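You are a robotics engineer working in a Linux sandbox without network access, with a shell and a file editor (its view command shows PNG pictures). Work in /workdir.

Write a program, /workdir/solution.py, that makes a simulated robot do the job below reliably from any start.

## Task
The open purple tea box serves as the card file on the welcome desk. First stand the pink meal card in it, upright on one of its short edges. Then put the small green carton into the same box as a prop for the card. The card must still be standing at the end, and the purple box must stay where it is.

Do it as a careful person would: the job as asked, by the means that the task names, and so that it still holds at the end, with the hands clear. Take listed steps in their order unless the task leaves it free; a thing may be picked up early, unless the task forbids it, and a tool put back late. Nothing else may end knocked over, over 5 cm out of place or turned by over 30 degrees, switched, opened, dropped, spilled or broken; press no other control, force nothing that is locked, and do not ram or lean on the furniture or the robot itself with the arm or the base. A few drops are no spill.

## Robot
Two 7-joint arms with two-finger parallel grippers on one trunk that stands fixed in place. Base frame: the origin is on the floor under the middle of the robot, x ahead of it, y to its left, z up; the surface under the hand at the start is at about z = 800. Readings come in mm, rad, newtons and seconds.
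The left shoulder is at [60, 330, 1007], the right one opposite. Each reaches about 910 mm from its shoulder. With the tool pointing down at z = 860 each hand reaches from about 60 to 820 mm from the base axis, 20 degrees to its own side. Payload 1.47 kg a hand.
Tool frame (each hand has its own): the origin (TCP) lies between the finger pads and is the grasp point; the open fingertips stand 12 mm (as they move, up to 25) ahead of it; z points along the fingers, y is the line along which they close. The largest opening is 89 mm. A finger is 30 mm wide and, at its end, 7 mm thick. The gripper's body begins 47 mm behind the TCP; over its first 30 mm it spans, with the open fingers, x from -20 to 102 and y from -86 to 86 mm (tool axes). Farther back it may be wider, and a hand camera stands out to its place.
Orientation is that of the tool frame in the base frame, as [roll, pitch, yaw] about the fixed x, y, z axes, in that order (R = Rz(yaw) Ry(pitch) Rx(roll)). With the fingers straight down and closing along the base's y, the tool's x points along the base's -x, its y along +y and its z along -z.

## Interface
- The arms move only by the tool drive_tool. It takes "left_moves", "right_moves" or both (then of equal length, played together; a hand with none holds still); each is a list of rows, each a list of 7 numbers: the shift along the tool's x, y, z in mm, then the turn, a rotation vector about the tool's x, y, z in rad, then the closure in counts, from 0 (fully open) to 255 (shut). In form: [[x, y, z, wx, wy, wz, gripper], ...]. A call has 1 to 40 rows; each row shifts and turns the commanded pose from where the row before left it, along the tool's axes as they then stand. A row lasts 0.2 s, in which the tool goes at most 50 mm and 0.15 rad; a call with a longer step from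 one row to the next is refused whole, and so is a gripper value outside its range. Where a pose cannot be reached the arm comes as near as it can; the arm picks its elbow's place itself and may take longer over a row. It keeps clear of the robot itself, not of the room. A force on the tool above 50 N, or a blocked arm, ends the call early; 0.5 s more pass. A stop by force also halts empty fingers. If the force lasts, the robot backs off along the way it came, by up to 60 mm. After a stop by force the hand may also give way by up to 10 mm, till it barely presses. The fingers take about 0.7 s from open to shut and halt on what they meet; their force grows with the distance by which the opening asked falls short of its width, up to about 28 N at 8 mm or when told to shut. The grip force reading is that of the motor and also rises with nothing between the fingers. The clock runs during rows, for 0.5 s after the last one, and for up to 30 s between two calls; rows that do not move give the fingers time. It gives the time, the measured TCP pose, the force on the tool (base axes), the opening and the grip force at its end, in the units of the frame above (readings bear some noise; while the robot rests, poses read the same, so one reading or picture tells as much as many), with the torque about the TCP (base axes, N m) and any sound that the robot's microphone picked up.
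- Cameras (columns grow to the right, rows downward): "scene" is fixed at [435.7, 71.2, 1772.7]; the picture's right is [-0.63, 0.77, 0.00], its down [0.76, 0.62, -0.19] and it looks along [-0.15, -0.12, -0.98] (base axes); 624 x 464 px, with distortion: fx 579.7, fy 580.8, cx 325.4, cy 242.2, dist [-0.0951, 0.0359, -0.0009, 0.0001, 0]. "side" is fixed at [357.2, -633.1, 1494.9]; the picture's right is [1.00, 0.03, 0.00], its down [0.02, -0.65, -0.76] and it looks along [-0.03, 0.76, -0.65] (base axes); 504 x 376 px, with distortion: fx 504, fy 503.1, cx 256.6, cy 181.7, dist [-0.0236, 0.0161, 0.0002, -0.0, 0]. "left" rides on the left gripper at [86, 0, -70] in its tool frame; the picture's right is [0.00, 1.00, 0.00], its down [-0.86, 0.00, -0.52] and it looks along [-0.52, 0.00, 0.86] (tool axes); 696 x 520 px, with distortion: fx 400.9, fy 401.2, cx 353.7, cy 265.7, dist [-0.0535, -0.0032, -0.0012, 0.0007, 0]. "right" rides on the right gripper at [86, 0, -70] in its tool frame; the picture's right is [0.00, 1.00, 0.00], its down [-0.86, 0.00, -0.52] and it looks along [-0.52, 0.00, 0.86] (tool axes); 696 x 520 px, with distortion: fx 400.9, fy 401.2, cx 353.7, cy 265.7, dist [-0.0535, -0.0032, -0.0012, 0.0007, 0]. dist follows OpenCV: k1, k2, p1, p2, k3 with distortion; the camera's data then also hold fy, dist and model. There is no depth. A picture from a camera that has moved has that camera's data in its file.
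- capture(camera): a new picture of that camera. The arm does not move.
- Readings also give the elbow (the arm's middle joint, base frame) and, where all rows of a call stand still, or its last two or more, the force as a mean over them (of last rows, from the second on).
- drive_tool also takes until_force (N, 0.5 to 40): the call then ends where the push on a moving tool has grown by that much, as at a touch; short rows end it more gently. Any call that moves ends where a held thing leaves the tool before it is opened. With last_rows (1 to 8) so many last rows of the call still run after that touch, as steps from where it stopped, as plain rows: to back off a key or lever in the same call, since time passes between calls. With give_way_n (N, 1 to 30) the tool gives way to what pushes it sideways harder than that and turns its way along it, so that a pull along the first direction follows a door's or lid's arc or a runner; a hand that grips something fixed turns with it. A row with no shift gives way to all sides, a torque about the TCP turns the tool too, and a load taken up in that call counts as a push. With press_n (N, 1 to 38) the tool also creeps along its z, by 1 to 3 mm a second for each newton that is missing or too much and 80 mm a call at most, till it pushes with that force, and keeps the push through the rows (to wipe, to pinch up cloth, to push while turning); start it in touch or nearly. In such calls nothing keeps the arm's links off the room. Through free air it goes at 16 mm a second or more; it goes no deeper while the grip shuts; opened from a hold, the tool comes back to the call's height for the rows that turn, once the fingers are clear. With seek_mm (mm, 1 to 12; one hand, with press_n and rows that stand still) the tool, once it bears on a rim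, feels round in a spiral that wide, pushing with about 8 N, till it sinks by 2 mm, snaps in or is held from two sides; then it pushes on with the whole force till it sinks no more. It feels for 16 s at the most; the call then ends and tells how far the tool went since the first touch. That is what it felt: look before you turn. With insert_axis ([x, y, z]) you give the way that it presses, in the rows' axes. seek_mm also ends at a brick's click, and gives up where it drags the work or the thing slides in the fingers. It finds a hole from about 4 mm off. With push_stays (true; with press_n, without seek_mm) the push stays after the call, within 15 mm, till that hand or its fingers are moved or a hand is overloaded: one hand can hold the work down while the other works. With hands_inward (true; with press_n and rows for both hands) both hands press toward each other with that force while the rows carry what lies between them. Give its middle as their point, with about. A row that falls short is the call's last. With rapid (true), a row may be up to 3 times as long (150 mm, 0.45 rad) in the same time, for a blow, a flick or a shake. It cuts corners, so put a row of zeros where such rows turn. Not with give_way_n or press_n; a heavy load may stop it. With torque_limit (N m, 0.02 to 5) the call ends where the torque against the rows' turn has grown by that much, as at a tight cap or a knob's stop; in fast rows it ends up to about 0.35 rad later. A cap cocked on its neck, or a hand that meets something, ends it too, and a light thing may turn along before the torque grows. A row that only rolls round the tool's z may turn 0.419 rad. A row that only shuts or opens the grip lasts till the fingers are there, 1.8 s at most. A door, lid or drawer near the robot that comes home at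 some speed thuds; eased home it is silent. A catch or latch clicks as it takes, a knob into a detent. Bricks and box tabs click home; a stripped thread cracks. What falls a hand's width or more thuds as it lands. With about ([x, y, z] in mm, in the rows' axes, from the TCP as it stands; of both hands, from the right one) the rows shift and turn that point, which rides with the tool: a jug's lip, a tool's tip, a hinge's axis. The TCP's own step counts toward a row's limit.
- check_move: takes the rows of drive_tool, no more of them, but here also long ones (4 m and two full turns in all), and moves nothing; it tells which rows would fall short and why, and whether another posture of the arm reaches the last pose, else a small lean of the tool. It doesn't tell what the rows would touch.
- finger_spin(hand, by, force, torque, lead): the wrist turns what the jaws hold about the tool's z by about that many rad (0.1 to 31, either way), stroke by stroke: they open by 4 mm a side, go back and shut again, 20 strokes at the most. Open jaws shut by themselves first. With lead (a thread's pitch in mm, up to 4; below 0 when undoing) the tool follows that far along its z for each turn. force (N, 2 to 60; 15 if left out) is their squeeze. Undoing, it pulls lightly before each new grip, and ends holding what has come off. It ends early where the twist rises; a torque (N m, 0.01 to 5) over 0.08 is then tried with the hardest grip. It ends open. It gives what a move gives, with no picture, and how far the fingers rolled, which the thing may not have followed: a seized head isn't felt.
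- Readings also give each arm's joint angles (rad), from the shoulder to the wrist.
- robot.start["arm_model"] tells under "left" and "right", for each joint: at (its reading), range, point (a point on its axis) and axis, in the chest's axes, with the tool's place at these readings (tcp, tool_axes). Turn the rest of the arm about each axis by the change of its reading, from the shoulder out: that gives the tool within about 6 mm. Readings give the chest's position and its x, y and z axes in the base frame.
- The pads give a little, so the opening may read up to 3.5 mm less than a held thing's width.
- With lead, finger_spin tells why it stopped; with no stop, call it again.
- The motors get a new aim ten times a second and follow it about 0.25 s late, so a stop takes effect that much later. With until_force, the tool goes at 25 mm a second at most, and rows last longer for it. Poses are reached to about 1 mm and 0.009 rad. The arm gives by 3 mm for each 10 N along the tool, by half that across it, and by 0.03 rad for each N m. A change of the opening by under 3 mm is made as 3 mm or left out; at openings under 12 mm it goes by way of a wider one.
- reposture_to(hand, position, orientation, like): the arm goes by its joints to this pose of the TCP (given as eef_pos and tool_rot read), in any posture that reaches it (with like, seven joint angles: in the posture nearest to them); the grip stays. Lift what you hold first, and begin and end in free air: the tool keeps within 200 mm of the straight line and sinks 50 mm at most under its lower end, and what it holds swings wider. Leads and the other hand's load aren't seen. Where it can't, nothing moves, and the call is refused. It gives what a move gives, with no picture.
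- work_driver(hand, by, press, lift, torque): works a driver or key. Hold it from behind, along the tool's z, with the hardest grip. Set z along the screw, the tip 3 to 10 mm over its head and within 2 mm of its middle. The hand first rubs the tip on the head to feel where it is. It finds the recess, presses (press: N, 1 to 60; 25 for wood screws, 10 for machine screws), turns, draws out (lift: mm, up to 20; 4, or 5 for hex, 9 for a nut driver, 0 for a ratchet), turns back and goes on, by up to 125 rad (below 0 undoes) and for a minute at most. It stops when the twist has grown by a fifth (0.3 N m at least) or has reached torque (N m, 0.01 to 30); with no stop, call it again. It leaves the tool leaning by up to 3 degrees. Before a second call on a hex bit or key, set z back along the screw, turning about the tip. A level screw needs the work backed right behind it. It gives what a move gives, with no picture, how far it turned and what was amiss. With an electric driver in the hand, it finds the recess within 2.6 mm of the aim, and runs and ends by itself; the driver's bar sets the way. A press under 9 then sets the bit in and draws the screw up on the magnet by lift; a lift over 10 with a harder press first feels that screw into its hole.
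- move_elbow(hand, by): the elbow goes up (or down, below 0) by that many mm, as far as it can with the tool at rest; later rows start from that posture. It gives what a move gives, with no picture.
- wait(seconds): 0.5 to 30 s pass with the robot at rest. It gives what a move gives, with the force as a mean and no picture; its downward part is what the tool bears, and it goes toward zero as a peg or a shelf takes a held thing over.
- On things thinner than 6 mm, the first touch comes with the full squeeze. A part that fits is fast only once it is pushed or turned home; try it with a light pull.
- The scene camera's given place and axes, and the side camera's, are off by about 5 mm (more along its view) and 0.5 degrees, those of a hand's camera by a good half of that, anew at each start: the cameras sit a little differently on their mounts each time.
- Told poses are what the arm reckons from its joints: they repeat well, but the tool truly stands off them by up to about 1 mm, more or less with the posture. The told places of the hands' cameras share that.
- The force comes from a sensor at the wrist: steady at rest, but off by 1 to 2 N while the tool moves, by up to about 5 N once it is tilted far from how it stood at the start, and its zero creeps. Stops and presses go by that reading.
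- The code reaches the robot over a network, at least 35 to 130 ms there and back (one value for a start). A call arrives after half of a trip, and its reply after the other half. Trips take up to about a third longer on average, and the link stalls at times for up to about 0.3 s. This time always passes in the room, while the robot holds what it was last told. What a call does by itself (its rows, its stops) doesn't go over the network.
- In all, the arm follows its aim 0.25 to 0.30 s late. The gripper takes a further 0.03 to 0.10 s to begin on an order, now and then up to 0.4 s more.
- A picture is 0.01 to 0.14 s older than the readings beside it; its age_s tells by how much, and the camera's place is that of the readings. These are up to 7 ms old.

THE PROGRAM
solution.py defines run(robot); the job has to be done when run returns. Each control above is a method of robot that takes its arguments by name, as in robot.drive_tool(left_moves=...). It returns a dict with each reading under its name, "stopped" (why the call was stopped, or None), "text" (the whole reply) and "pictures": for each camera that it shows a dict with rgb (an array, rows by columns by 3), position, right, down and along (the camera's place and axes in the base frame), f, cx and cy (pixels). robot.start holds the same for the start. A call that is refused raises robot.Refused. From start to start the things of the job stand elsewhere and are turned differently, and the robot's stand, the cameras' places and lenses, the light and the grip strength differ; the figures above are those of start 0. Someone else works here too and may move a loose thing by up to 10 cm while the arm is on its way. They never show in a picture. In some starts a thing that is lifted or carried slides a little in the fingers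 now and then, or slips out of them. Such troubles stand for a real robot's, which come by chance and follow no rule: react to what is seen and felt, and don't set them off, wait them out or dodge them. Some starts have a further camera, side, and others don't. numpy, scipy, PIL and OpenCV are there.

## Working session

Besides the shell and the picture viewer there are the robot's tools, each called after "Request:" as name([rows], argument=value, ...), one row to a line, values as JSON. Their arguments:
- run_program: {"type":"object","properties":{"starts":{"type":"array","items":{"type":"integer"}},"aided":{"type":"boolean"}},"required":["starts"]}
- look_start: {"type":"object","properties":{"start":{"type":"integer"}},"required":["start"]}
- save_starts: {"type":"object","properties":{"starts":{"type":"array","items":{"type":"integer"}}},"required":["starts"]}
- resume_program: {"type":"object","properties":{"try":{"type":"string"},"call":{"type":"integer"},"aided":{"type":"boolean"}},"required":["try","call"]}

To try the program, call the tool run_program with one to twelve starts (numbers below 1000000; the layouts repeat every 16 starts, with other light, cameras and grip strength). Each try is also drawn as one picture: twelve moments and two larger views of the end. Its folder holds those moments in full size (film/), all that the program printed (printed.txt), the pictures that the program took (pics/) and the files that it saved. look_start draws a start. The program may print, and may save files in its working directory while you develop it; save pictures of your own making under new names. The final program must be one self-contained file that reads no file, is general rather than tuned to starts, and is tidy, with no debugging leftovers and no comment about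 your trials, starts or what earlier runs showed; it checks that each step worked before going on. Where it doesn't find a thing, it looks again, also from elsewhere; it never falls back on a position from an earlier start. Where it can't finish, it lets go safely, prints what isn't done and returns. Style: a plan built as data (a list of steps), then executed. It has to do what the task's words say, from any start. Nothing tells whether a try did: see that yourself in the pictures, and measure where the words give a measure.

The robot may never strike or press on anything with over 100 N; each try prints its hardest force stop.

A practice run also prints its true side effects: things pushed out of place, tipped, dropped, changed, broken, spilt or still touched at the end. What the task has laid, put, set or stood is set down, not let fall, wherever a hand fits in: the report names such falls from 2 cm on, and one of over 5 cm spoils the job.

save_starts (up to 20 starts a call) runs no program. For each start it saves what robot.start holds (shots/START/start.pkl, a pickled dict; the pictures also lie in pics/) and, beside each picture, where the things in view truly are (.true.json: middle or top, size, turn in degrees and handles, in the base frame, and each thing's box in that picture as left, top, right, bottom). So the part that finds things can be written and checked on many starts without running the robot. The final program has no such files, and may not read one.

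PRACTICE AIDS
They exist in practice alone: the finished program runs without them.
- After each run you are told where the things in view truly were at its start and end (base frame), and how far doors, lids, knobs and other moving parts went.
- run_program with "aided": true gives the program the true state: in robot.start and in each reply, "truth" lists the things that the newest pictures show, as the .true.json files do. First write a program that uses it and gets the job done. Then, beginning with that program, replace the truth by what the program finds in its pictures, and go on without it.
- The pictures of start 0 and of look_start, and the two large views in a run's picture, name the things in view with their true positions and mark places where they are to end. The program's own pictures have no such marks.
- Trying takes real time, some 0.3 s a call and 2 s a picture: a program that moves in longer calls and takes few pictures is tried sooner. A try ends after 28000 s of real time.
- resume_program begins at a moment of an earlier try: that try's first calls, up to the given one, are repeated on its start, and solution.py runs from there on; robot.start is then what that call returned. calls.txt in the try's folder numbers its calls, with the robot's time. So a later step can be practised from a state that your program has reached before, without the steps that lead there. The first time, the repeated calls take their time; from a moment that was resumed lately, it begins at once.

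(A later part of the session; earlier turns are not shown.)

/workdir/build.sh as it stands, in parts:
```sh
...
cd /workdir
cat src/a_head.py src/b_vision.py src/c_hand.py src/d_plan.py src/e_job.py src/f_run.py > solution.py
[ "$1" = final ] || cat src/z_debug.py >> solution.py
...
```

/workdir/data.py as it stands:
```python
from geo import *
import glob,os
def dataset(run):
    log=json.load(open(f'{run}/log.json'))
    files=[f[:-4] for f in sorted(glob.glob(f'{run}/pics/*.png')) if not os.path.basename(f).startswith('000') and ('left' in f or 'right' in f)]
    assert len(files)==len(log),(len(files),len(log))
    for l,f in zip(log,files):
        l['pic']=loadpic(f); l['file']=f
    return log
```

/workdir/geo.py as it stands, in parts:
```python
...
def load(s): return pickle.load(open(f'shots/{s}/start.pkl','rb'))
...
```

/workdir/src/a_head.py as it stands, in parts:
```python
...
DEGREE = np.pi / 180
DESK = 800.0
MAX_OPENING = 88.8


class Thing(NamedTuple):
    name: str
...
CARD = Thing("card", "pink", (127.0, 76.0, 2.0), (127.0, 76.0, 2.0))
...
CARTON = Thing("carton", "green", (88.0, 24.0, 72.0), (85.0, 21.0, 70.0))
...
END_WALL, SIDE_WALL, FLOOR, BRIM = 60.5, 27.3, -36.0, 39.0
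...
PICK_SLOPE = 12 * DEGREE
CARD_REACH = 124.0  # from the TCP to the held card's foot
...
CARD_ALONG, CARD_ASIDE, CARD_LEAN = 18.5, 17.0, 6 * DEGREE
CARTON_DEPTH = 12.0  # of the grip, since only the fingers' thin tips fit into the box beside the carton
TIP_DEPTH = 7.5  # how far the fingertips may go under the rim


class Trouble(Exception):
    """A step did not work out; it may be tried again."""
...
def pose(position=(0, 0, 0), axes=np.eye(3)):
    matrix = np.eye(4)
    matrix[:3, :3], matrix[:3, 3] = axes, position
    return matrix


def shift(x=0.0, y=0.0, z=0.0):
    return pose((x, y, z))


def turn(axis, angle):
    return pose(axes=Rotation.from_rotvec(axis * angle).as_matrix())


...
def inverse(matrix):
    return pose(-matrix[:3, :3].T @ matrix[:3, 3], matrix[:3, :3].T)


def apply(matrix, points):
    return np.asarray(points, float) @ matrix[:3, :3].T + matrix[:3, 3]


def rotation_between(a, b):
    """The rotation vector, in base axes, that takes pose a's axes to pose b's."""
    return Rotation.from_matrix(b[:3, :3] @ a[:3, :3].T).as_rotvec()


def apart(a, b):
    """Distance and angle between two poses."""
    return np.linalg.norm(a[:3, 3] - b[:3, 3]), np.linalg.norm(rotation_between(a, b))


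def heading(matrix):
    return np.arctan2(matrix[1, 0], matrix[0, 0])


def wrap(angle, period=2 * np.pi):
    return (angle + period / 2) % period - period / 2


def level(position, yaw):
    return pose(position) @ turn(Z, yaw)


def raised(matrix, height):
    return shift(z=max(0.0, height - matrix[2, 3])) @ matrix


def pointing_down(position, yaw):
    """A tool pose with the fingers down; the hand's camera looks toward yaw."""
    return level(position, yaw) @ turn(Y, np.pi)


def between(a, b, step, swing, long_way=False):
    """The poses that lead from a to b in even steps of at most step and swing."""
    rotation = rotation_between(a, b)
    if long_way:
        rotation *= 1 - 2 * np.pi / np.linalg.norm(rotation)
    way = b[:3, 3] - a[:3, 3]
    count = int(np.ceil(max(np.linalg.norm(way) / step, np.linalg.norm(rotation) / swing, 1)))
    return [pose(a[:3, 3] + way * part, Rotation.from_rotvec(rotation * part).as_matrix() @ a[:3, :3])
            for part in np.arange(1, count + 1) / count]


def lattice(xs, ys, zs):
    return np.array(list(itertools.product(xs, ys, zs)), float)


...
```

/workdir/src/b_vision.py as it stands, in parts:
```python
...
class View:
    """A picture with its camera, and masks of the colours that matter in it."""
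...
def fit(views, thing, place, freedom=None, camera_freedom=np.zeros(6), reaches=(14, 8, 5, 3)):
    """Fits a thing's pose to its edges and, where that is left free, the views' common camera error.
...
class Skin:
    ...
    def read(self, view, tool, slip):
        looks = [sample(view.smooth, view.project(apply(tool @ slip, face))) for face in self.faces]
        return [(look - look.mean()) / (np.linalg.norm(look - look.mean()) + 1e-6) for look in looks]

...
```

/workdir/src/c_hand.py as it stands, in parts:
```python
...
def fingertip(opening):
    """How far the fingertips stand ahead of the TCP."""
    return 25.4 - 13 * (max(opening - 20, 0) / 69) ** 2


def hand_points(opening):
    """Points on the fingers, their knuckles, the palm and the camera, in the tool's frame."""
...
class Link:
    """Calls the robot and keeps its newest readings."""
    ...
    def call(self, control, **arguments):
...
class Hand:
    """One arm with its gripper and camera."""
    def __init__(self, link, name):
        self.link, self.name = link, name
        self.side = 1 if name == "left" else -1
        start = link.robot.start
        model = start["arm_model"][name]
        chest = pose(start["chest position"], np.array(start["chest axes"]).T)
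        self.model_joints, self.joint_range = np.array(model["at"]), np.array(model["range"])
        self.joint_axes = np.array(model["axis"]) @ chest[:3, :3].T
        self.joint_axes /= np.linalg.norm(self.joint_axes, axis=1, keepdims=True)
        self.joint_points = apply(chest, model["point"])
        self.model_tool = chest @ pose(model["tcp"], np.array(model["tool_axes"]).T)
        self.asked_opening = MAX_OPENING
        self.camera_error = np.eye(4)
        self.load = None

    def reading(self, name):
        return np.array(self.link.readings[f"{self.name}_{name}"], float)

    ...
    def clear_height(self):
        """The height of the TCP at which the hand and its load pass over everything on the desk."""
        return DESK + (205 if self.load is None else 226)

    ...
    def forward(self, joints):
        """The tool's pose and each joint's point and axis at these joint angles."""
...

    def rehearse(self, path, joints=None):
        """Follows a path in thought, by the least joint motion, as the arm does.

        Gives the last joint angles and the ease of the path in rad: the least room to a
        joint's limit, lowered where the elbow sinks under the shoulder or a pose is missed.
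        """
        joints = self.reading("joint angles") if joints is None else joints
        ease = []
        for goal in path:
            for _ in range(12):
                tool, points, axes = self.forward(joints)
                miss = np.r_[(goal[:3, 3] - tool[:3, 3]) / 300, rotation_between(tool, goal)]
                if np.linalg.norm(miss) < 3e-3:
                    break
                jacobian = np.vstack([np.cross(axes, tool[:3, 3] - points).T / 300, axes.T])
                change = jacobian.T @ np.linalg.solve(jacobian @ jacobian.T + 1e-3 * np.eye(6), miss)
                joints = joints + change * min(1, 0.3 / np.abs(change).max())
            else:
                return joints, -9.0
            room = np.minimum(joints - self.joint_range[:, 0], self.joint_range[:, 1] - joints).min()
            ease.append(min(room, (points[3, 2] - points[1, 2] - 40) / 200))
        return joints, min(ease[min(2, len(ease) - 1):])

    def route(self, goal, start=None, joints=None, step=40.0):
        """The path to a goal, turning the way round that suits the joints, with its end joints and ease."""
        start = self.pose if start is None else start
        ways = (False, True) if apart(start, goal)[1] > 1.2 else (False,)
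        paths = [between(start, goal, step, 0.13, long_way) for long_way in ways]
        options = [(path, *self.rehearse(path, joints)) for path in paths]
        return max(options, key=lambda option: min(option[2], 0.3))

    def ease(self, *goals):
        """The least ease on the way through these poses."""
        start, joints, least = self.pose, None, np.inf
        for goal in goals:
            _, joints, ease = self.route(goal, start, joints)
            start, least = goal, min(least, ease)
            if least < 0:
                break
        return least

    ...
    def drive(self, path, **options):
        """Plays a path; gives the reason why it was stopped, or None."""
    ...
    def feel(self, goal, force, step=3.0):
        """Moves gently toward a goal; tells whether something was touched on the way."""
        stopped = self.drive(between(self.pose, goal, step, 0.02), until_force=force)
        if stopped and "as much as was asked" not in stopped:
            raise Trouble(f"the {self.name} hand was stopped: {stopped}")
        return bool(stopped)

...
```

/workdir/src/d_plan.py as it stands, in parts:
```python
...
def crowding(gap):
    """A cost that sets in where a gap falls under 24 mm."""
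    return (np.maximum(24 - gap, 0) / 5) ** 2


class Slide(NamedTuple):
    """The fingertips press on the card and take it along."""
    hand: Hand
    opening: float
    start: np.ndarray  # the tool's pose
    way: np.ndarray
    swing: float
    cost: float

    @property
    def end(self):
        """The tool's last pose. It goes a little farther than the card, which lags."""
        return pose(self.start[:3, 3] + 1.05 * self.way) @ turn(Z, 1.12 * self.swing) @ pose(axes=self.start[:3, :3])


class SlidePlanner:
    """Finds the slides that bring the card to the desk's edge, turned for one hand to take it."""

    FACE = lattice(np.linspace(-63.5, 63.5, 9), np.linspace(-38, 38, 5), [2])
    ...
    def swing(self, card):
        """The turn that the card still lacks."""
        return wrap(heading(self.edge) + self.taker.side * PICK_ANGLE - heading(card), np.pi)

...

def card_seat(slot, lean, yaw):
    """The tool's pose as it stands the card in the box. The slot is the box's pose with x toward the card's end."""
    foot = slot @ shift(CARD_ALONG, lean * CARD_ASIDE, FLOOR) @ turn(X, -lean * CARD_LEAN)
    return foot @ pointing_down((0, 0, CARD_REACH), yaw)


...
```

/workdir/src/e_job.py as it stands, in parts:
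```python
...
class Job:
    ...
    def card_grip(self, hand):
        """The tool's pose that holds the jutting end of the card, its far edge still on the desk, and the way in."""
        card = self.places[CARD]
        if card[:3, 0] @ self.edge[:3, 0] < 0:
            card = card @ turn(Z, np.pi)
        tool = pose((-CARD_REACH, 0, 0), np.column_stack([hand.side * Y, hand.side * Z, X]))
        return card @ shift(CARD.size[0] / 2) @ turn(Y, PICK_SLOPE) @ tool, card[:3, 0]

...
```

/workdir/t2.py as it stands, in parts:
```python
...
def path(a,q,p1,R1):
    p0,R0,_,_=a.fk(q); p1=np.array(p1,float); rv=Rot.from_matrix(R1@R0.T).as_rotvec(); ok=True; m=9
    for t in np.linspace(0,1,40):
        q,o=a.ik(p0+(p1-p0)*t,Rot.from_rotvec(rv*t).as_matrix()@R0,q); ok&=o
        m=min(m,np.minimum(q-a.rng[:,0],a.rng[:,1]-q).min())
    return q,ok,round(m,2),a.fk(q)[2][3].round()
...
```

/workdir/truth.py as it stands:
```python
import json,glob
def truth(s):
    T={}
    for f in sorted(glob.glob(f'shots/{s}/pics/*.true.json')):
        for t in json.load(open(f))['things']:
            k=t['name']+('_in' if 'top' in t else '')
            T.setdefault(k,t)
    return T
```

Request:
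resume_program(try="014_start0", call=101)

```text
start 0: the program ran to its end; ended at 152 s after 43 calls; force stops 1, the hardest at 50 N; side effects: meal card is still touched; picture: runs/016_start0/film.png
truly, at the start (base frame, mm): meal card middle [316.0, 28.0, 801.0], turned -72.0 degrees; tea box top [531.0, 0.0, 803.0], turned 35.0 degrees; stock cube box middle [459.0, -173.0, 836.0], turned -44.0 degrees; tea box middle [531.0, 0.0, 839.0], turned 35.0 degrees; rubber stamp middle [492.0, 180.0, 839.0], turned -90.0 degrees; ticket tray middle [312.0, -380.0, 810.0], turned -90.0 degrees; coin middle [370.0, 350.0, 805.0], turned 90.0 degrees; guest counter count button middle [690.0, -178.0, 863.0], slid to -0.0 (shut 0.0, open 4.0); guest counter reset button middle [690.0, -136.0, 863.0], slid to -0.0 (shut 0.0, open 4.0); sanitiser pump middle [714.0, 40.0, 964.0], slid to -0.0 (shut 0.0, open 13.0); coin middle [370.0, 400.0, 805.0], turned 90.0 degrees; coin dish middle [370.0, 400.0, 804.0], turned -90.0 degrees; meal ticket printer print button middle [628.0, -405.0, 888.0], slid to -0.0 (shut 0.0, open 4.0)
truly, at the end (base frame, mm): meal card middle [309.0, 59.0, 801.0], turned -18.0 degrees; tea box top [531.0, 0.0, 803.0], turned 35.0 degrees; stock cube box middle [459.0, -173.0, 836.0], turned -44.0 degrees; tea box middle [531.0, 0.0, 839.0], turned 35.0 degrees; rubber stamp middle [492.0, 180.0, 839.0], turned -90.0 degrees; top welcome desk drawer middle [462.0, 200.0, 625.0], slid to 0.0 (shut 0.0, open 468.0); ticket tray middle [312.0, -380.0, 810.0], turned -90.0 degrees; coin middle [370.0, 350.0, 805.0], turned 90.0 degrees; coin middle [370.0, 400.0, 805.0], turned 90.0 degrees; coin dish middle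 [370.0, 400.0, 804.0], turned -90.0 degrees; meal ticket printer print button middle [628.0, -405.0, 888.0], slid to -0.0 (shut 0.0, open 4.0); guest counter reset button middle [690.0, -136.0, 863.0], slid to -0.0 (shut 0.0, open 4.0); sanitiser bottle middle [730.0, 40.0, 869.0], turned -90.0 degrees; coin middle [370.0, 450.0, 805.0], turned 90.0 degrees; sanitiser pump middle [714.0, 40.0, 964.0], slid to -0.0 (shut 0.0, open 13.0); guest counter count button middle [690.0, -178.0, 863.0], slid to -0.0 (shut 0.0, open 4.0)
truly, parts that move: guest counter count button slides from 0 (shut) to 4 (open) mm: -0 at the start, -0 to -0 on the way, -0 at the end; guest counter reset button slides from 0 (shut) to 4 (open) mm: -0 at the start, -0 to -0 on the way, -0 at the end; sanitiser pump slides from 0 (shut) to 13 (open) mm: -0 at the start, -0 to -0 on the way, -0 at the end; meal ticket printer print button slides from 0 (shut) to 4 (open) mm: -0 at the start, -0 to -0 on the way, -0 at the end; top welcome desk drawer slides from 0 (shut) to 468 (open) mm: 0 at the start, 0 to 0 on the way, 0 at the end
.05] w 89.2 
  feel 110.1 [316.9, 27.6, 814.7] -2.827 F [-0.6, 0.4, 1.7] T [-0.06, -0.08, 0.0] w 88.8 stopped in row 5 (left hand): the force on the tool changed by as much as was asked; the c
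  press 111.3 [317.0, 27.2, 814.4] -2.827 F [-0.6, 0.8, 6.8] T [0.03, -0.01, -0.01] w 89.2 
go 112.8 [318.5, 34.2, 814.3] -2.632 F [-0.2, -1.8, 4.7] T [0.0, 0.0, -0.05] w 89.2 
  feel 116.6 [316.7, 26.7, 814.5] -2.826 F [-0.2, 0.3, 1.4] T [-0.01, -0.01, 0.0] w 88.8 stopped in row 5 (left hand): the force on the tool changed by as much as was asked; the c
  press 117.9 [316.7, 26.4, 814.3] -2.826 F [-0.3, 0.6, 6.6] T [0.08, 0.07, 0.0] w 89.2 
go 119.6 [318.8, 34.4, 814.2] -2.632 F [-1.2, -1.0, 5.7] T [0.06, 0.07, -0.04] w 89.2 
  feel 123.2 [316.9, 26.8, 814.4] -2.822 F [-0.2, -0.2, 0.7] T [0.0, -0.04, 0.0] w 88.8 stopped in row 5 (left hand): the force on the tool changed by as much as was asked; the c
  press 124.5 [317.0, 26.6, 814.2] -2.822 F [-0.5, 0.9, 6.5] T [0.04, -0.01, 0.0] w 89.2 
go 126.1 [318.3, 34.3, 814.3] -2.634 F [-1.0, -1.0, 5.3] T [0.09, -0.01, -0.03] w 89.2 
  feel 129.9 [316.1, 27.5, 814.6] -2.831 F [0.0, -0.2, 0.9] T [0.04, -0.01, 0.0] w 88.8 stopped in row 5 (left hand): the force on the tool changed by as much as was asked; the c
  press 131.1 [316.1, 27.5, 814.4] -2.831 F [-1.7, 2.1, 7.0] T [0.11, 0.01, 0.01] w 89.2 
go 132.6 [318.2, 34.3, 814.0] -2.632 F [-0.8, -1.3, 4.9] T [0.0, 0.02, 0.0] w 89.2 
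  feel 136.2 [316.6, 27.2, 814.3] -2.822 F [0.1, -0.5, 0.8] T [0.06, -0.02, 0.0] w 88.8 stopped in row 5 (left hand): the force on the tool changed by as much as was asked; the c
  press 137.5 [316.7, 27.1, 813.8] -2.82 F [-1.3, 1.2, 6.0] T [0.33, 0.07, 0.02] w 88.8 
go 139.0 [318.0, 35.1, 813.0] -2.632 F [0.0, -2.0, 4.6] T [0.06, -0.04, -0.04] w 89.5 
  feel 142.6 [316.2, 27.2, 814.4] -2.821 F [0.1, 0.1, 1.1] T [0.0, 0.04, 0.01] w 88.8 stopped in row 5 (left hand): the force on the tool changed by as much as was asked; the c
  press 143.8 [316.4, 27.2, 813.9] -2.82 F [-1.3, 1.7, 6.3] T [0.27, 0.12, 0.03] w 88.8 
go 145.3 [318.7, 35.4, 812.1] -2.631 F [-0.3, -0.6, 4.7] T [0.07, -0.01, -0.08] w 89.9 
  feel 149.1 [316.3, 28.1, 814.5] -2.828 F [-0.1, -0.2, 0.7] T [0.03, -0.01, 0.0] w 88.8 stopped in row 5 (left hand): the force on the tool changed by as much as was asked; the c
  press 150.4 [316.7, 27.2, 813.6] -2.826 F [-1.5, 1.7, 5.2] T [0.22, 0.06, 0.04] w 88.8 
go 151.9 [318.4, 35.7, 812.4] -2.632 F [1.1, -0.9, 2.4] T [0.1, 0.08, -0.06] w 89.5
```

```bash
cd /workdir && head -12 runs/016_start0/printed.txt
```

```text
wait 98.0 [316.4, 27.4, 814.3] -2.826 F [-1.3, 1.5, 7.2] T [0.12, 0.08, 0.0] w 89.2 
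plain 3 98.9 [316.9, 27.3, 814.7] -2.824 F [-0.5, 0.5, 1.6] T [-0.09, -0.08, 0.01] w 88.8 stopped in row 2 (left hand): the force on the tool passed its limit at 50 N (the readings
press 3 100.2 [318.7, 32.5, 814.2] -2.678 F [-0.1, -0.7, 4.9] T [0.1, 0.02, -0.09] w 89.2 
  feel 103.7 [316.5, 26.6, 814.6] -2.826 F [0.0, -0.1, 1.1] T [-0.03, -0.07, 0.0] w 88.8 stopped in row 5 (left hand): the force on the tool changed by as much as was asked; the c
  press 105.0 [316.3, 26.6, 814.4] -2.826 F [-1.5, 1.7, 7.3] T [0.01, -0.04, 0.01] w 89.2 
go 106.5 [317.7, 34.4, 814.3] -2.637 F [-0.4, -2.0, 4.9] T [-0.03, -0.08, -0.05] w 89.2 
  feel 110.1 [316.9, 27.6, 814.7] -2.827 F [-0.6, 0.4, 1.7] T [-0.06, -0.08, 0.0] w 88.8 stopped in row 5 (left hand): the force on the tool changed by as much as was asked; the c
  press 111.3 [317.0, 27.2, 814.4] -2.827 F [-0.6, 0.8, 6.8] T [0.03, -0.01, -0.01] w 89.2 
go 112.8 [318.5, 34.2, 814.3] -2.632 F [-0.2, -1.8, 4.7] T [0.0, 0.0, -0.05] w 89.2 
  feel 116.6 [316.7, 26.7, 814.5] -2.826 F [-0.2, 0.3, 1.4] T [-0.01, -0.01, 0.0] w 88.8 stopped in row 5 (left hand): the force on the tool changed by as much as was asked; the c
  press 117.9 [316.7, 26.4, 814.3] -2.826 F [-0.3, 0.6, 6.6] T [0.08, 0.07, 0.0] w 89.2 
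go 119.6 [318.8, 34.4, 814.2] -2.632 F [-1.2, -1.0, 5.7] T [0.06, 0.07, -0.04] w 89.2 
```

```bash
cd /workdir && cat src/a_head.py src/b_vision.py src/c_hand.py > solution.py && cat >> solution.py <<'EOF'

def run(robot):
    link=Link(robot); h=Hand(link,'left')
    def say(tag):
        r=link.readings; print(tag,r['clock'],r['left_eef_pos'],r['left_tool_rot'],'F',r['left_ft_force'],'T',r['left_wrist_torque'],'w',r['left_width'],(r['stopped'] or '')[:70])
    for i in range(12):
        link.call('drive_tool',left_moves=[[-0.12,0.26,0,0,0,-0.006,0]]); say(i)
    h.drive(between(h.pose,shift(z=30)@h.pose,10,.1))
EOF
```

```text
(no output)
```

Request:
resume_program(try="014_start0", call=101)

```text
start 0: the program ran to its end; ended at 109 s after 13 calls; force stops 1, the hardest at 50 N; side effects: none; picture: runs/017_start0/film.png
truly, at the start (base frame, mm): meal card middle [316.0, 28.0, 801.0], turned -72.0 degrees; tea box top [531.0, 0.0, 803.0], turned 35.0 degrees; stock cube box middle [459.0, -173.0, 836.0], turned -44.0 degrees; tea box middle [531.0, 0.0, 839.0], turned 35.0 degrees; rubber stamp middle [492.0, 180.0, 839.0], turned -90.0 degrees; ticket tray middle [312.0, -380.0, 810.0], turned -90.0 degrees; coin middle [370.0, 350.0, 805.0], turned 90.0 degrees; guest counter count button middle [690.0, -178.0, 863.0], slid to -0.0 (shut 0.0, open 4.0); guest counter reset button middle [690.0, -136.0, 863.0], slid to -0.0 (shut 0.0, open 4.0); sanitiser pump middle [714.0, 40.0, 964.0], slid to -0.0 (shut 0.0, open 13.0); coin middle [370.0, 400.0, 805.0], turned 90.0 degrees; coin dish middle [370.0, 400.0, 804.0], turned -90.0 degrees; meal ticket printer print button middle [628.0, -405.0, 888.0], slid to -0.0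 (shut 0.0, open 4.0)
truly, at the end (base frame, mm): meal card middle [317.0, 28.0, 801.0], turned -72.0 degrees; tea box top [531.0, 0.0, 803.0], turned 35.0 degrees; stock cube box middle [459.0, -173.0, 836.0], turned -44.0 degrees; tea box middle [531.0, 0.0, 839.0], turned 35.0 degrees; rubber stamp middle [492.0, 180.0, 839.0], turned -90.0 degrees; top welcome desk drawer middle [462.0, 200.0, 625.0], slid to 0.0 (shut 0.0, open 468.0); ticket tray middle [312.0, -380.0, 810.0], turned -90.0 degrees; coin middle [370.0, 350.0, 805.0], turned 90.0 degrees; coin middle [370.0, 400.0, 805.0], turned 90.0 degrees; coin dish middle [370.0, 400.0, 804.0], turned -90.0 degrees; meal ticket printer print button middle [628.0, -405.0, 888.0], slid to -0.0 (shut 0.0, open 4.0); guest counter reset button middle [690.0, -136.0, 863.0], slid to -0.0 (shut 0.0, open 4.0); sanitiser bottle middle [730.0, 40.0, 869.0], turned -90.0 degrees; sanitiser pump middle [714.0, 40.0, 964.0], slid to -0.0 (shut 0.0, open 13.0); coin middle [370.0, 450.0, 805.0], turned 90.0 degrees; guest counter count button middle [690.0, -178.0, 863.0], slid to -0.0 (shut 0.0, open 4.0)
truly, parts that move: guest counter count button slides from 0 (shut) to 4 (open) mm: -0 at the start, -0 to -0 on the way, -0 at the end; guest counter reset button slides from 0 (shut) to 4 (open) mm: -0 at the start, -0 to -0 on the way, -0 at the end; sanitiser pump slides from 0 (shut) to 13 (open) mm: -0 at the start, -0 to -0 on the way, -0 at the end; meal ticket printer print button slides from 0 (shut) to 4 (open) mm: -0 at the start, -0 to -0 on the way, -0 at the end; top welcome desk drawer slides from 0 (shut) to 468 (open) mm: 0 at the start, 0 to 0 on the way, 0 at the end
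0 97.8 [316.4, 27.4, 814.3] [3.14, 0.003, -2.826] F [-1.3, 1.5, 7.2] T [0.12, 0.07, 0.0] w 89.2 
1 98.6 [316.6, 27.6, 814.4] [-3.14, 0.002, -2.82] F [-1.1, -0.6, 4.9] T [0.04, 0.04, -0.06] w 89.2 
2 99.5 [316.8, 27.6, 814.4] [-3.14, 0.002, -2.814] F [0.0, 1.0, 6.8] T [0.07, 0.03, -0.1] w 89.2 
3 100.4 [317.1, 28.1, 814.3] [-3.138, 0.003, -2.809] F [-0.6, -0.9, 5.8] T [0.08, 0.04, -0.05] w 89.2 
4 101.6 [316.6, 28.9, 814.7] [-3.14, 0.002, -2.799] F [-0.4, -0.2, 0.3] T [0.03, -0.06, 0.0] w 88.8 stopped in row 1 (left hand): the force on the tool passed its limit a
5 102.5 [316.5, 29.0, 814.7] [-3.138, 0.003, -2.799] F [-0.3, -0.1, 0.4] T [0.01, -0.05, 0.01] w 88.8 
6 103.4 [316.5, 29.0, 814.7] [-3.138, 0.003, -2.791] F [-0.5, -0.1, 0.4] T [0.02, -0.07, 0.0] w 88.8 
7 104.3 [317.3, 29.6, 814.7] [-3.138, 0.002, -2.78] F [-0.5, -0.3, 0.2] T [0.03, -0.05, 0.01] w 88.8 
8 105.2 [316.5, 30.6, 814.8] [-3.138, 0.003, -2.782] F [-0.5, 0.0, 0.0] T [-0.01, -0.08, 0.01] w 88.8 
9 106.0 [316.5, 30.6, 814.8] [-3.138, 0.002, -2.774] F [-0.3, 0.0, 0.2] T [-0.01, -0.06, 0.0] w 88.8 
10 106.9 [316.5, 30.6, 814.8] [-3.138, 0.002, -2.763] F [0.1, -0.3, 0.3] T [0.03, 0.01, 0.0] w 88.8 
11 107.8 [316.5, 30.6, 814.8] [-3.138, 0.002, -2.764] F [0.2, -0.3, 0.2] T [0.04, 0.02, 0.0] w 88.8
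```

```bash
cd /workdir && cat src/a_head.py src/b_vision.py src/c_hand.py > solution.py && cat >> solution.py <<'EOF'

def run(robot):
    link=Link(robot); h=Hand(link,'left')
    def rows(tag,r,**k):
        r=link.call('drive_tool',left_moves=r,**k)
        print(tag,r['left_eef_pos'],r['left_tool_rot'][2],'F',r['left_ft_force'],'w',r['left_width'],(r['stopped'] or '')[:60])
    rows('shift',[[-1,2,0,0,0,0,0]]*3,press_n=6)
    rows('back',[[1,-2,0,0,0,0,0]]*3,press_n=6)
    rows('anti',[[0,0,0,0,0,0.03,0]]*3,press_n=6)
    rows('fwd',[[0,0,0,0,0,-0.03,0]]*6,press_n=6)
    card=level((316,28,801),108*DEGREE); out={}
    for i in range(42):
        skew,opening=((0,88.8),(7,88.8),(0,82))[i%3]; s=(1,-1)[i//3%2]
        h.drive(between(h.pose,raised(h.pose,912),40,.1))
        card=fit([View(link.call('capture',camera='left')['pictures']['left'])],CARD,card,reaches=(30,14,7,4)).place
        h.asked_opening=opening
        start=pointing_down(card[:3,3]+(1+fingertip(opening))*Z,heading(card)+(s*skew-90)*DEGREE)
        h.drive(between(h.pose,shift(z=8)@start,30,.1))
        h.feel(shift(z=-10)@start,3,step=4)
        h.drive([h.pose]*3,press_n=6)
        way=np.array([316,28+10*s,0])-card[:3,3]*(1,1,0); swing=wrap((108+8*s)*DEGREE-heading(card))
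        end=pose(h.pose[:3,3]+way)@turn(Z,swing)@pose(axes=h.pose[:3,:3])
        st=h.drive(between(h.pose,end,2.5,.05),press_n=6)
        out.setdefault((skew,opening),[]).append(st[:20]+st[st.find('limit at'):][:14] if st else '.')
        if not st: card=level(card[:3,3]+way*.9,heading(card)+swing*.85)
    h.drive(between(h.pose,raised(h.pose,912),40,.1))
    for k,v in out.items(): print(k,v)
EOF
```

```text
(no output)
```

Request:
resume_program(try="014_start0", call=101)

```text
start 0: the program crashed; ended at 323 s after 194 calls; force stops 3, the hardest at 50 N; side effects: meal card is still touched; picture: runs/018_start0/film.png
truly, at the start (base frame, mm): meal card middle [316.0, 28.0, 801.0], turned -72.0 degrees; tea box top [531.0, 0.0, 803.0], turned 35.0 degrees; stock cube box middle [459.0, -173.0, 836.0], turned -44.0 degrees; tea box middle [531.0, 0.0, 839.0], turned 35.0 degrees; rubber stamp middle [492.0, 180.0, 839.0], turned -90.0 degrees; ticket tray middle [312.0, -380.0, 810.0], turned -90.0 degrees; coin middle [370.0, 350.0, 805.0], turned 90.0 degrees; guest counter count button middle [690.0, -178.0, 863.0], slid to -0.0 (shut 0.0, open 4.0); guest counter reset button middle [690.0, -136.0, 863.0], slid to -0.0 (shut 0.0, open 4.0); sanitiser pump middle [714.0, 40.0, 964.0], slid to -0.0 (shut 0.0, open 13.0); coin middle [370.0, 400.0, 805.0], turned 90.0 degrees; coin dish middle [370.0, 400.0, 804.0], turned -90.0 degrees; meal ticket printer print button middle [628.0, -405.0, 888.0], slid to -0.0 (shut 0.0, open 4.0)
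truly, at the end (base frame, mm): meal card middle [314.0, 35.0, 801.0], turned -66.0 degrees; tea box top [531.0, 0.0, 803.0], turned 35.0 degrees; stock cube box middle [459.0, -173.0, 836.0], turned -44.0 degrees; tea box middle [531.0, 0.0, 839.0], turned 35.0 degrees; rubber stamp middle [492.0, 180.0, 839.0], turned -90.0 degrees; top welcome desk drawer middle [462.0, 200.0, 625.0], slid to 0.0 (shut 0.0, open 468.0); ticket tray middle [312.0, -380.0, 810.0], turned -90.0 degrees; coin middle [370.0, 350.0, 805.0], turned 90.0 degrees; coin middle [370.0, 400.0, 805.0], turned 90.0 degrees; coin dish middle [370.0, 400.0, 804.0], turned -90.0 degrees; meal ticket printer print button middle [628.0, -405.0, 888.0], slid to -0.0 (shut 0.0, open 4.0); guest counter reset button middle [690.0, -136.0, 863.0], slid to -0.0 (shut 0.0, open 4.0); sanitiser bottle middle [730.0, 40.0, 869.0], turned -90.0 degrees; coin middle [370.0, 450.0, 805.0], turned 90.0 degrees; sanitiser pump middle [714.0, 40.0, 964.0], slid to -0.0 (shut 0.0, open 13.0); guest counter count button middle [690.0, -178.0, 863.0], slid to -0.0 (shut 0.0, open 4.0)
truly, parts that move: guest counter count button slides from 0 (shut) to 4 (open) mm: -0 at the start, -0 to -0 on the way, -0 at the end; guest counter reset button slides from 0 (shut) to 4 (open) mm: -0 at the start, -0 to -0 on the way, -0 at the end; sanitiser pump slides from 0 (shut) to 13 (open) mm: -0 at the start, -0 to -0 on the way, -0 at the end; meal ticket printer print button slides from 0 (shut) to 4 (open) mm: -0 at the start, -0 to -0 on the way, -0 at the end; top welcome desk drawer slides from 0 (shut) to 468 (open) mm: 0 at the start, 0 to 0 on the way, 0 at the end; meal ticket printer lid turns from 0 (shut)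 to 100 (open) degrees: -0 at the start, -0 to -0 on the way, -0 at the end
shift [317.5, 32.8, 814.2] -2.828 F [-1.0, -1.6, 4.1] w 89.2 
back [317.4, 28.9, 814.2] -2.827 F [-0.1, 3.5, 7.9] w 89.2 
anti [316.9, 26.4, 814.2] -2.916 F [-0.2, -0.3, 6.1] w 89.2 
fwd [317.7, 27.4, 814.1] -2.749 F [0.1, 0.1, 6.8] w 89.2 
Traceback (most recent call last):
  File "solution.py", line 654, in run
    h.feel(shift(z=-10)@start,3,step=4)
    ~~~~~~^^^^^^^^^^^^^^^^^^^^^^^^^^^^^
  File "solution.py", line 618, in feel
    raise Trouble(f"the {self.name} hand was stopped: {stopped}")
<run_path>.Trouble: the left hand was stopped: stopped in row 4 (left hand): the force on the tool passed its limit at 50 N (the readings are from after the stop); the commanded pose is now the measured one
```

```bash
cd /workdir && python - <<'EOF'
L=[l.split() for l in open('runs/018_start0/calls.txt')]
t=[float(l[1]) for l in L]; print(len(L),L[:2],L[-1])
k=len(L)-190
for i in range(32):
    print(i,i%3,[round(t[j]-t[j-1],1) for j in range(k+6*i,min(k+6*i+6,len(L)))])
EOF
```

```text
295 [['1', '0.1', 's', 'check_move'], ['2', '2.2', 's', 'drive_tool']] ['295', '322.8', 's', 'drive_tool']
0 0 [1.3, 0.1, 1.4, 1.5, 1.3, 1.5]
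1 1 [1.3, 0.1, 1.4, 1.4, 1.3, 1.5]
2 2 [1.3, 0.1, 1.3, 1.6, 1.3, 0.8]
3 0 [1.3, 0.2, 1.3, 1.5, 1.3, 2.1]
4 1 [1.3, 0.1, 1.4, 1.5, 1.3, 0.8]
5 2 [1.3, 0.2, 1.5, 1.5, 1.2, 0.9]
6 0 [1.3, 0.1, 1.4, 1.5, 1.2, 2.5]
7 1 [1.3, 0.2, 1.3, 1.6, 1.3, 0.8]
8 2 [1.3, 0.2, 1.3, 1.5, 1.3, 0.9]
9 0 [1.3, 0.1, 1.5, 1.5, 1.3, 1.8]
10 1 [1.5, 0.1, 1.3, 1.6, 1.3, 0.9]
11 2 [1.2, 0.2, 1.3, 1.5, 1.3, 1.2]
12 0 [1.3, 0.1, 1.3, 1.5, 1.3, 2.5]
13 1 [1.3, 0.1, 1.7, 1.5, 1.3, 1.1]
14 2 [1.3, 0.1, 1.4, 1.4, 1.3, 1.1]
15 0 [1.5, 0.1, 1.4, 1.5, 1.3, 1.9]
16 1 [1.2, 0.1, 1.4, 1.5, 1.3, 0.9]
17 2 [1.3, 0.1, 1.4, 1.5, 1.3, 0.9]
18 0 [1.2, 0.2, 1.4, 1.4, 1.3, 2.3]
19 1 [1.3, 0.1, 1.4, 1.5, 1.3, 0.9]
20 2 [0.8, 0.2, 1.1, 1.5, 1.3, 1.1]
21 0 [1.3, 0.1, 1.4, 1.5, 1.3, 0.9]
22 1 [1.3, 0.1, 1.4, 1.5, 1.3, 1.8]
23 2 [1.3, 0.2, 1.3, 1.5, 1.3, 0.9]
24 0 [1.4, 0.2, 1.3, 1.6, 1.3, 2.2]
25 1 [1.3, 0.1, 1.4, 1.5, 1.3, 1.1]
26 2 [1.2, 0.2, 1.4, 1.5, 1.3, 0.9]
27 0 [1.3, 0.1, 1.4, 1.5, 1.3, 2.3]
28 1 [1.2, 0.2, 1.3, 1.5, 1.3, 0.9]
29 2 [1.3, 0.1, 1.4, 1.5, 1.2, 0.9]
30 0 [1.3, 0.2, 1.3, 1.5, 1.3, 2.5]
31 1 [1.3, 0.1, 1.4, 1.4]
```

```bash
cd /workdir && cat > k2.py <<'EOF'
from data import *
exec(''.join(open(f'src/{n}.py').read() for n in ('a_head','b_vision','c_hand','d_plan','e_job')))
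np.set_printoptions(precision=2,suppress=True,linewidth=200)
class R: pass
r=R(); r.start=load(0); job=Job(r)
h=job.right
for z in (1040,1026,1000,927,885):
  out=[]
  for d in range(640,730,10):
    g=pointing_down((60+d*np.cos(.6),-330+d*np.sin(.6),z),-1.5)
    _,j,e=h.route(g); out.append(f'{d}:{j[3]:.2f}/{e:.2f}')
  print(z,*out)
EOF
python k2.py; python - <<'EOF'
import sys; sys.path.insert(0,'/workdir')
from truth import truth
import numpy as np
for s in range(16):
    T=truth(s)
    d=lambda c:[int(np.hypot(c[0]-60,c[1]-y)) for y in (330,-330)]
    print(s,*[f"{n[:4]} {T[n]['centre'][:2]} {T[n]['yaw']} {d(T[n]['centre'])}" if n in T else n+'?' for n in('meal card','tea box','stock cube box')])
EOF
```

```text
1040 640:0.89/0.76 650:0.76/0.68 660:0.53/0.53 670:0.24/-9.00 680:0.52/-9.00 690:0.40/-9.00 700:0.21/-9.00 710:0.50/-9.00 720:0.39/-9.00
1026 640:0.96/0.78 650:0.85/0.71 660:0.70/0.61 670:0.40/-9.00 680:0.18/-9.00 690:0.60/-9.00 700:0.30/-9.00 710:0.17/-9.00 720:0.61/-9.00
1000 640:1.07/0.80 650:0.97/0.74 660:0.86/0.66 670:0.72/0.57 680:0.41/0.35 690:0.20/-9.00 700:0.63/-9.00 710:0.46/-9.00 720:0.20/-9.00
927 640:1.27/0.79 650:1.19/0.74 660:1.11/0.69 670:1.02/0.62 680:0.92/0.55 690:0.79/0.46 700:0.59/0.32 710:0.29/-9.00 720:0.15/-9.00
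885 640:1.34/0.76 650:1.27/0.71 660:1.20/0.66 670:1.12/0.60 680:1.02/0.53 690:0.92/0.46 700:0.79/0.37 710:0.58/0.22 720:0.29/-9.00
0 meal [316.0, 28.0] -72.0 [395, 440] tea  [531.0, 0.0] 35.0 [575, 575] stoc [459.0, -173.0] -44.0 [642, 428]
1 meal [336.0, 91.0] -178.0 [365, 503] tea  [595.0, 54.0] 179.0 [601, 658] stoc [385.0, -20.0] 110.0 [477, 449]
2 meal [404.0, 126.0] -83.0 [399, 571] tea  [527.0, 102.0] -72.0 [519, 636] stoc [458.0, -122.0] 18.0 [602, 449]
3 meal [376.0, 58.0] 26.0 [416, 500] tea  [562.0, 28.0] -94.0 [585, 616] stoc [494.0, -159.0] 36.0 [653, 466]
4 meal [392.0, 149.0] 118.0 [378, 582] tea  [540.0, 130.0] 112.0 [520, 664] stoc [521.0, -123.0] -23.0 [646, 505]
5 meal [380.0, 171.0] 7.0 [357, 594] tea  [574.0, 107.0] 70.0 [560, 674] stoc [439.0, -19.0] -80.0 [515, 490]
6 meal [392.0, 227.0] 174.0 [347, 648] tea  [526.0, 120.0] -98.0 [511, 647] stoc [446.0, -45.0] -83.0 [538, 479]
7 meal [293.0, 99.0] -86.0 [328, 488] tea  [525.0, 68.0] 127.0 [533, 612] stoc [437.0, -53.0] -21.0 [537, 467]
8 meal [287.0, 40.0] 98.0 [368, 434] tea  [429.0, 12.0] -22.0 [487, 503] stoc [319.0, -116.0] 33.0 [515, 335]
9 meal [294.0, 116.0] 101.0 [317, 503] tea  [576.0, -28.0] 112.0 [628, 597] stoc [387.0, -142.0] -173.0 [574, 377]
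10 meal [353.0, -3.0] -134.0 [443, 439] tea  [533.0, -140.0] -82.0 [666, 509] stoc [441.0, -191.0] -75.0 [645, 405]
11 meal [370.0, 223.0] -152.0 [327, 633] tea  [606.0, 31.0] -104.0 [622, 654] stoc [493.0, -21.0] 71.0 [557, 531]
12 meal [455.0, 135.0] -64.0 [440, 610] tea  [567.0, -85.0] -104.0 [655, 563] stoc [519.0, -241.0] 141.0 [732, 467]
13 meal [374.0, 254.0] 85.0 [323, 663] tea  [569.0, 114.0] -178.0 [552, 675] stoc [487.0, -5.0] -123.0 [542, 536]
14 meal [402.0, 138.0] -51.0 [392, 579] tea  [556.0, -48.0] 63.0 [623, 570] stoc [417.0, -201.0] -66.0 [639, 379]
15 meal [330.0, -22.0] 40.0 [443, 409] tea  [578.0, -70.0] -75.0 [654, 579] stoc [366.0, -145.0] 107.0 [565, 357]
```

```bash
cd /workdir && cp -r src src_v1 && python - <<'EOF'
s=open('src/c_hand.py').read()
s=s.replace('''        self.asked_opening = MAX_OPENING
        self.camera_error''','''        self.asked_pose, self.asked_opening = self.pose, MAX_OPENING
        self.camera_error''')
s=s.replace('''    @property
    def width(self):
        return float(self.reading("width"))
''','''    @property
    def yaw(self):
        return heading(self.pose) + np.pi

    @property
    def pinches(self):
        """Whether something keeps the fingers from closing as far as asked."""
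        return self.reading("width") > self.asked_opening + 1
''')
a=s.index('    def rehearse(')
s=s[:a]+'''    def rehearse(self, path, joints=None):
        """Follows a path in thought, by the least joint motion, as the arm does.

        Gives the last joint angles and the ease of the path in rad: the least room to a joint's
        limit or to a stretched arm. It is below zero where the elbow sinks or a pose is missed.
        """
        def least_motion(columns):
            return columns.T @ np.linalg.solve(columns @ columns.T + 1e-3 * np.eye(6), miss)
        joints = self.reading("joint angles") if joints is None else joints
        low, high = self.joint_range.T
        ease = []
        for goal in path:
            free = np.ones(7, bool)
            for _ in range(12):
                tool, points, axes = self.forward(joints)
                miss = np.r_[(goal[:3, 3] - tool[:3, 3]) / 300, rotation_between(tool, goal)]
                if np.linalg.norm(miss) < 3e-3:
                    break
                jacobian = np.vstack([np.cross(axes, tool[:3, 3] - points).T / 300, axes.T])
                wanted = joints + least_motion(jacobian)
                free &= (low < wanted) & (wanted < high)
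                change = least_motion(jacobian * free)
                joints = joints + change * min(1, 0.3 / np.abs(change).max())
            else:
                return joints, -9.0
            room = min(*(joints - low), *(high - joints), joints[3] - 0.45) if free.all() else 0.0
            ease.append(min(max(room, 0.0), (points[3, 2] - points[1, 2] - 40) / 200))
        return joints, min(ease[min(2, len(ease) - 1):])

    def route(self, goal, start=None, joints=None, step=40.0):
        """The path to a goal with its end joints and ease. High up, the wrist may roll the long way round."""
        def option(long_way):
            path = between(start, goal, step, 0.13, long_way)
            return path, *self.rehearse(path, joints)
        start = self.pose if start is None else start
        short = option(False)
        rotation = rotation_between(start, goal)
        rolls = abs(rotation[2]) > 0.05 + np.linalg.norm(rotation[:2]) and min(start[2, 3], goal[2, 3]) > DESK + 195
        return max(short, option(True), key=lambda one: one[2]) if rolls and short[2] < 0.1 else short

    def ease(self, *goals):
        """The least ease on the way to the first of some poses, by way of the clear height, and through the rest."""
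        start, joints, least = raised(self.pose, self.clear_height), None, np.inf
        for goal in (raised(goals[0], self.clear_height), *goals):
            _, joints, ease = self.route(goal, start, joints)
            start, least = goal, min(least, ease)
            if least < 0:
                break
        return least

    def rows(self, path):
        closure = 255 * (1 - self.asked_opening / MAX_OPENING)
        steps = [inverse(a) @ b for a, b in zip([self.asked_pose, *path], path)]
        return [[*map(float, step[:3, 3]), *map(float, rotation_between(np.eye(4), step)),
                 float(np.clip(closure, 0, 255))] for step in steps]

    def reaches(self, path):
        """Asks the robot whether it can follow a path without meeting itself."""
        thinned = path[::-int(np.ceil(len(path) / 40))][::-1]
        reply = self.link.call("check_move", **{f"{self.name}_moves": self.rows(thinned)})
        return "fall short" not in reply["text"]

    def drive(self, path, **options):
        """Plays a path; gives the reason why it was stopped, or None.

        Rows count from the pose last asked for, which is reckoned here and drawn toward the readings.
        """
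        rows, stopped = self.rows(path), None
        while rows and not stopped:
            stopped = self.link.call("drive_tool", **{f"{self.name}_moves": rows[:40]}, **options)["stopped"]
            rows = rows[40:]
        astray = stopped or not close(self.pose, path[-1], 2.5, 0.02)
        self.asked_pose = self.pose if astray else part_way(path[-1], self.pose, 0.25)
        if self.load is not None and not self.pinches:
            lost, self.load = self.load, None
            raise Trouble(f"the {lost.name} has slipped out of the {self.name} hand")
        return stopped

    def move(self, goal, step=40.0):
        """Moves through free air and makes sure that the hand arrives."""
        path, _, ease = self.route(goal, step=step)
        if ease < 0 or not self.reaches(path):
            raise Trouble(f"the {self.name} hand cannot get to {goal[:3, 3].round()}")
        stopped = self.drive(path)
        if not stopped and not close(self.pose, goal, 2.5, 0.02):
            stopped = self.drive(between(self.pose, goal, 10, 0.05))
        if stopped or not close(self.pose, goal, 6, 0.05):
            raise Trouble(f"the {self.name} hand did not arrive: {stopped or 'it fell short'}")

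    def feel(self, goal, force, step=3.0):
        """Moves gently toward a goal; tells whether something was touched on the way."""
        return bool(self.drive(between(self.pose, goal, step, 0.02), until_force=force))

    def grip(self, opening):
        self.asked_opening = opening
        self.drive([self.asked_pose] * 2)

    def take(self, thing, *openings):
        """Closes the fingers on a thing, by way of these openings."""
        before = self.asked_opening
        for opening in openings:
            self.grip(opening)
        if not self.pinches or self.reading("width") > self.asked_opening + 6:
            self.grip(before)
            raise Trouble(f"the fingers did not get hold of the {thing.name}")
        self.load = thing

    def release(self, opening):
        self.load = None
        self.grip(opening)

    def rise(self, height=None, step=25.0):
        goal = raised(self.pose, height or self.clear_height)
        if apart(self.pose, goal)[0] > 4:
            self.move(goal, step)

    def travel(self, goal, opening=MAX_OPENING):
        """Goes to a pose by way of the clear height, where an empty hand takes on the opening."""
        self.rise()
        if self.load is None:
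            self.asked_opening = opening
        if goal[2, 3] < self.clear_height - 4:
            self.move(raised(goal, self.clear_height))
        self.move(goal)
'''
open('src/c_hand.py','w').write(s)

s=open('src/a_head.py').read()
s=s.replace('''def heading(matrix):''','''def close(a, b, distance, angle):
    return np.all(np.less(apart(a, b), (distance, angle)))


def heading(matrix):''')
a=s.index('def between('); b=s.index('def lattice(')
s=s[:a]+'''def part_way(a, b, part, long_way=False):
    rotation = rotation_between(a, b)
    if long_way:
        rotation *= 1 - 2 * np.pi / np.linalg.norm(rotation)
    return pose(a[:3, 3] + part * (b - a)[:3, 3], Rotation.from_rotvec(part * rotation).as_matrix() @ a[:3, :3])


def between(a, b, step, swing, long_way=False):
    """The poses that lead from a to b in even steps of at most step and swing."""
    distance, angle = apart(a, b)
    count = int(np.ceil(max(distance / step, (2 * np.pi - angle if long_way else angle) / swing, 1)))
    return [part_way(a, b, (index + 1) / count, long_way) for index in range(count)]


'''+s[b:]
s=s.replace('''TIP_DEPTH = 7.5  # how far the fingertips may go under the rim
''','''TIP_DEPTH = 7.5  # how far the fingertips may go under the rim
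CARTON_SQUEEZE = (3.0, 0.0, -3.0)  # the openings, less its width, by which the fingers close gently on the carton
''')
open('src/a_head.py','w').write(s)

s=open('src/d_plan.py').read()
a=s.index('def card_seat(')
s=s[:a]+'''def card_grip(card, hand, slope=PICK_SLOPE):
    """The tool's pose that holds a lying card by its near end, lifted by a slope while its far edge stays down."""
    if card[0, 0] < 0:
        card = card @ turn(Z, np.pi)
    tool = pose((-CARD_REACH, 0, 0), np.column_stack([hand.side * Y, hand.side * Z, X]))
    return card @ shift(CARD.size[0] / 2) @ turn(Y, slope) @ tool


def card_seat(slot, lean, yaw):
    """The tool's pose as it stands the card in the box. The slot is the box's pose with x toward the card's end."""
    foot = slot @ shift(CARD_ALONG, lean * CARD_ASIDE, FLOOR) @ turn(X, -lean * CARD_LEAN)
    return foot @ pointing_down((0, 0, CARD_REACH), yaw)


def card_entry(slot, lean, yaw):
    """The tool's pose with the card's foot over the middle of the box's mouth."""
    return slot @ shift(-10, -lean * CARD_ASIDE, BRIM - FLOOR + 24) @ inverse(slot) @ card_seat(slot, lean, yaw)


def stands(card):
    return card is not None and abs(card[2, 0]) > 0.6


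def stance(box, card):
    """A standing card's foot and its upward direction, in the box's frame."""
    local = inverse(box) @ card
    up = local[:3, 0] * np.sign(local[2, 0])
    return local[:3, 3] - up * CARD.size[0] / 2, up


def standing_cards(box):
    """Poses in which a card may stand in the box, leaning on a long wall."""
    for along, aside, lean in lattice((-18, 0, 18), (-24, -12, 0, 10, 19), (1, -1)):
        slope = np.arctan2(SIDE_WALL - 1 - aside, BRIM - FLOOR)
        yield box @ shift(along, lean * aside, FLOOR) @ turn(X, -lean * slope) @ \\
            pose((0, 0, CARD.size[0] / 2), np.column_stack([Z, X, Y]))


def lies_flat(carton):
    return abs(carton[2, 1]) > 0.5


def carton_height(carton):
    """The height of the carton as it stands, on a long or a short narrow face."""
    return CARTON.size[0 if abs(carton[2, 0]) > 0.5 else 2]


def carton_length(height):
    return CARTON.size[0] + CARTON.size[2] - height


def carton_grip(foot, height):
    """The tool's pose that holds a standing carton by the top of one end. The foot is the pose under that end."""
    return foot @ pointing_down((15, 0, height - CARTON_DEPTH + fingertip(0)), 0)


def carton_grips(carton):
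    """The grips on the two ends of a carton that stands on the desk."""
    height, across = carton_height(carton), heading(carton @ turn(Z, np.pi / 2))
    return [carton_grip(level((*carton[:2, 3], DESK), across + quarter) @ shift(-carton_length(height) / 2), height)
            for quarter in (np.pi / 2, -np.pi / 2)]


def carton_seat(slot, height, along=-57.0, aside=0.0):
    """The tool's pose as it stands the carton in the box; it holds the end that is away from the card."""
    return carton_grip(slot @ shift(along, aside, FLOOR), height)


def comfort(hand, room, opening, *poses):
    """How well a hand would get through some poses, by its joints and by the room around it at the last."""
    ease, gap = hand.ease(*poses), room.gap(apply(poses[-1], hand_points(opening)))
    return 30 * min(ease, 0.25) - crowding(gap) / 3 if ease >= 0 else HOPELESS


def carton_routes(hands, room, carton, slot):
    """The ways of fetching the carton to the box, the best first: their merit, the hand and the end that it takes.

    A hand that cannot go on to the box can still bring the carton nearer for the other one.
    """
    seat, routes = carton_seat(slot, carton_height(carton)), []
    placing = {hand: comfort(hand, room, 29, raised(seat, LOADED_HEIGHT), seat) for hand in hands}
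    for hand, (end, grip) in itertools.product(hands, enumerate(carton_grips(carton))):
        taking = comfort(hand, room, 40, raised(grip, LOADED_HEIGHT), grip) - hand.distance(grip[:3, 3]) / 500
        routes.append((taking + max(placing[hand], max(placing.values()) - 20), hand, end))
    return sorted(routes, key=lambda route: -route[0])
'''
open('src/d_plan.py','w').write(s)

s=open('src/a_head.py').read()
s=s.replace('''MAX_OPENING = 88.8
''','''MAX_OPENING = 88.8
EMPTY_HEIGHT, LOADED_HEIGHT = DESK + 205, DESK + 226  # of the TCP, at which a hand passes over everything
HOPELESS = -500.0  # the merit of a way that the arm cannot go
''')
open('src/a_head.py','w').write(s)
s=open('src/c_hand.py').read()
s=s.replace('''        """The height of the TCP at which the hand and its load pass over everything on the desk."""
        return DESK + (205 if self.load is None else 226)''','''        return EMPTY_HEIGHT if self.load is None else LOADED_HEIGHT''')
s=s.replace('''        rolls = abs(rotation[2]) > 0.05 + np.linalg.norm(rotation[:2]) and min(start[2, 3], goal[2, 3]) > DESK + 195
        return max(short, option(True), key=lambda one: one[2]) if rolls and short[2] < 0.1 else short''','''        high_up = min(start[2, 3], goal[2, 3]) > EMPTY_HEIGHT - 10
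        if short[2] < 0.1 and high_up and abs(rotation[2]) > 0.05 + np.linalg.norm(rotation[:2]):
            return max(short, option(True), key=lambda one: one[2])
        return short''')
open('src/c_hand.py','w').write(s)
EOF
```

```text
(no output)
```

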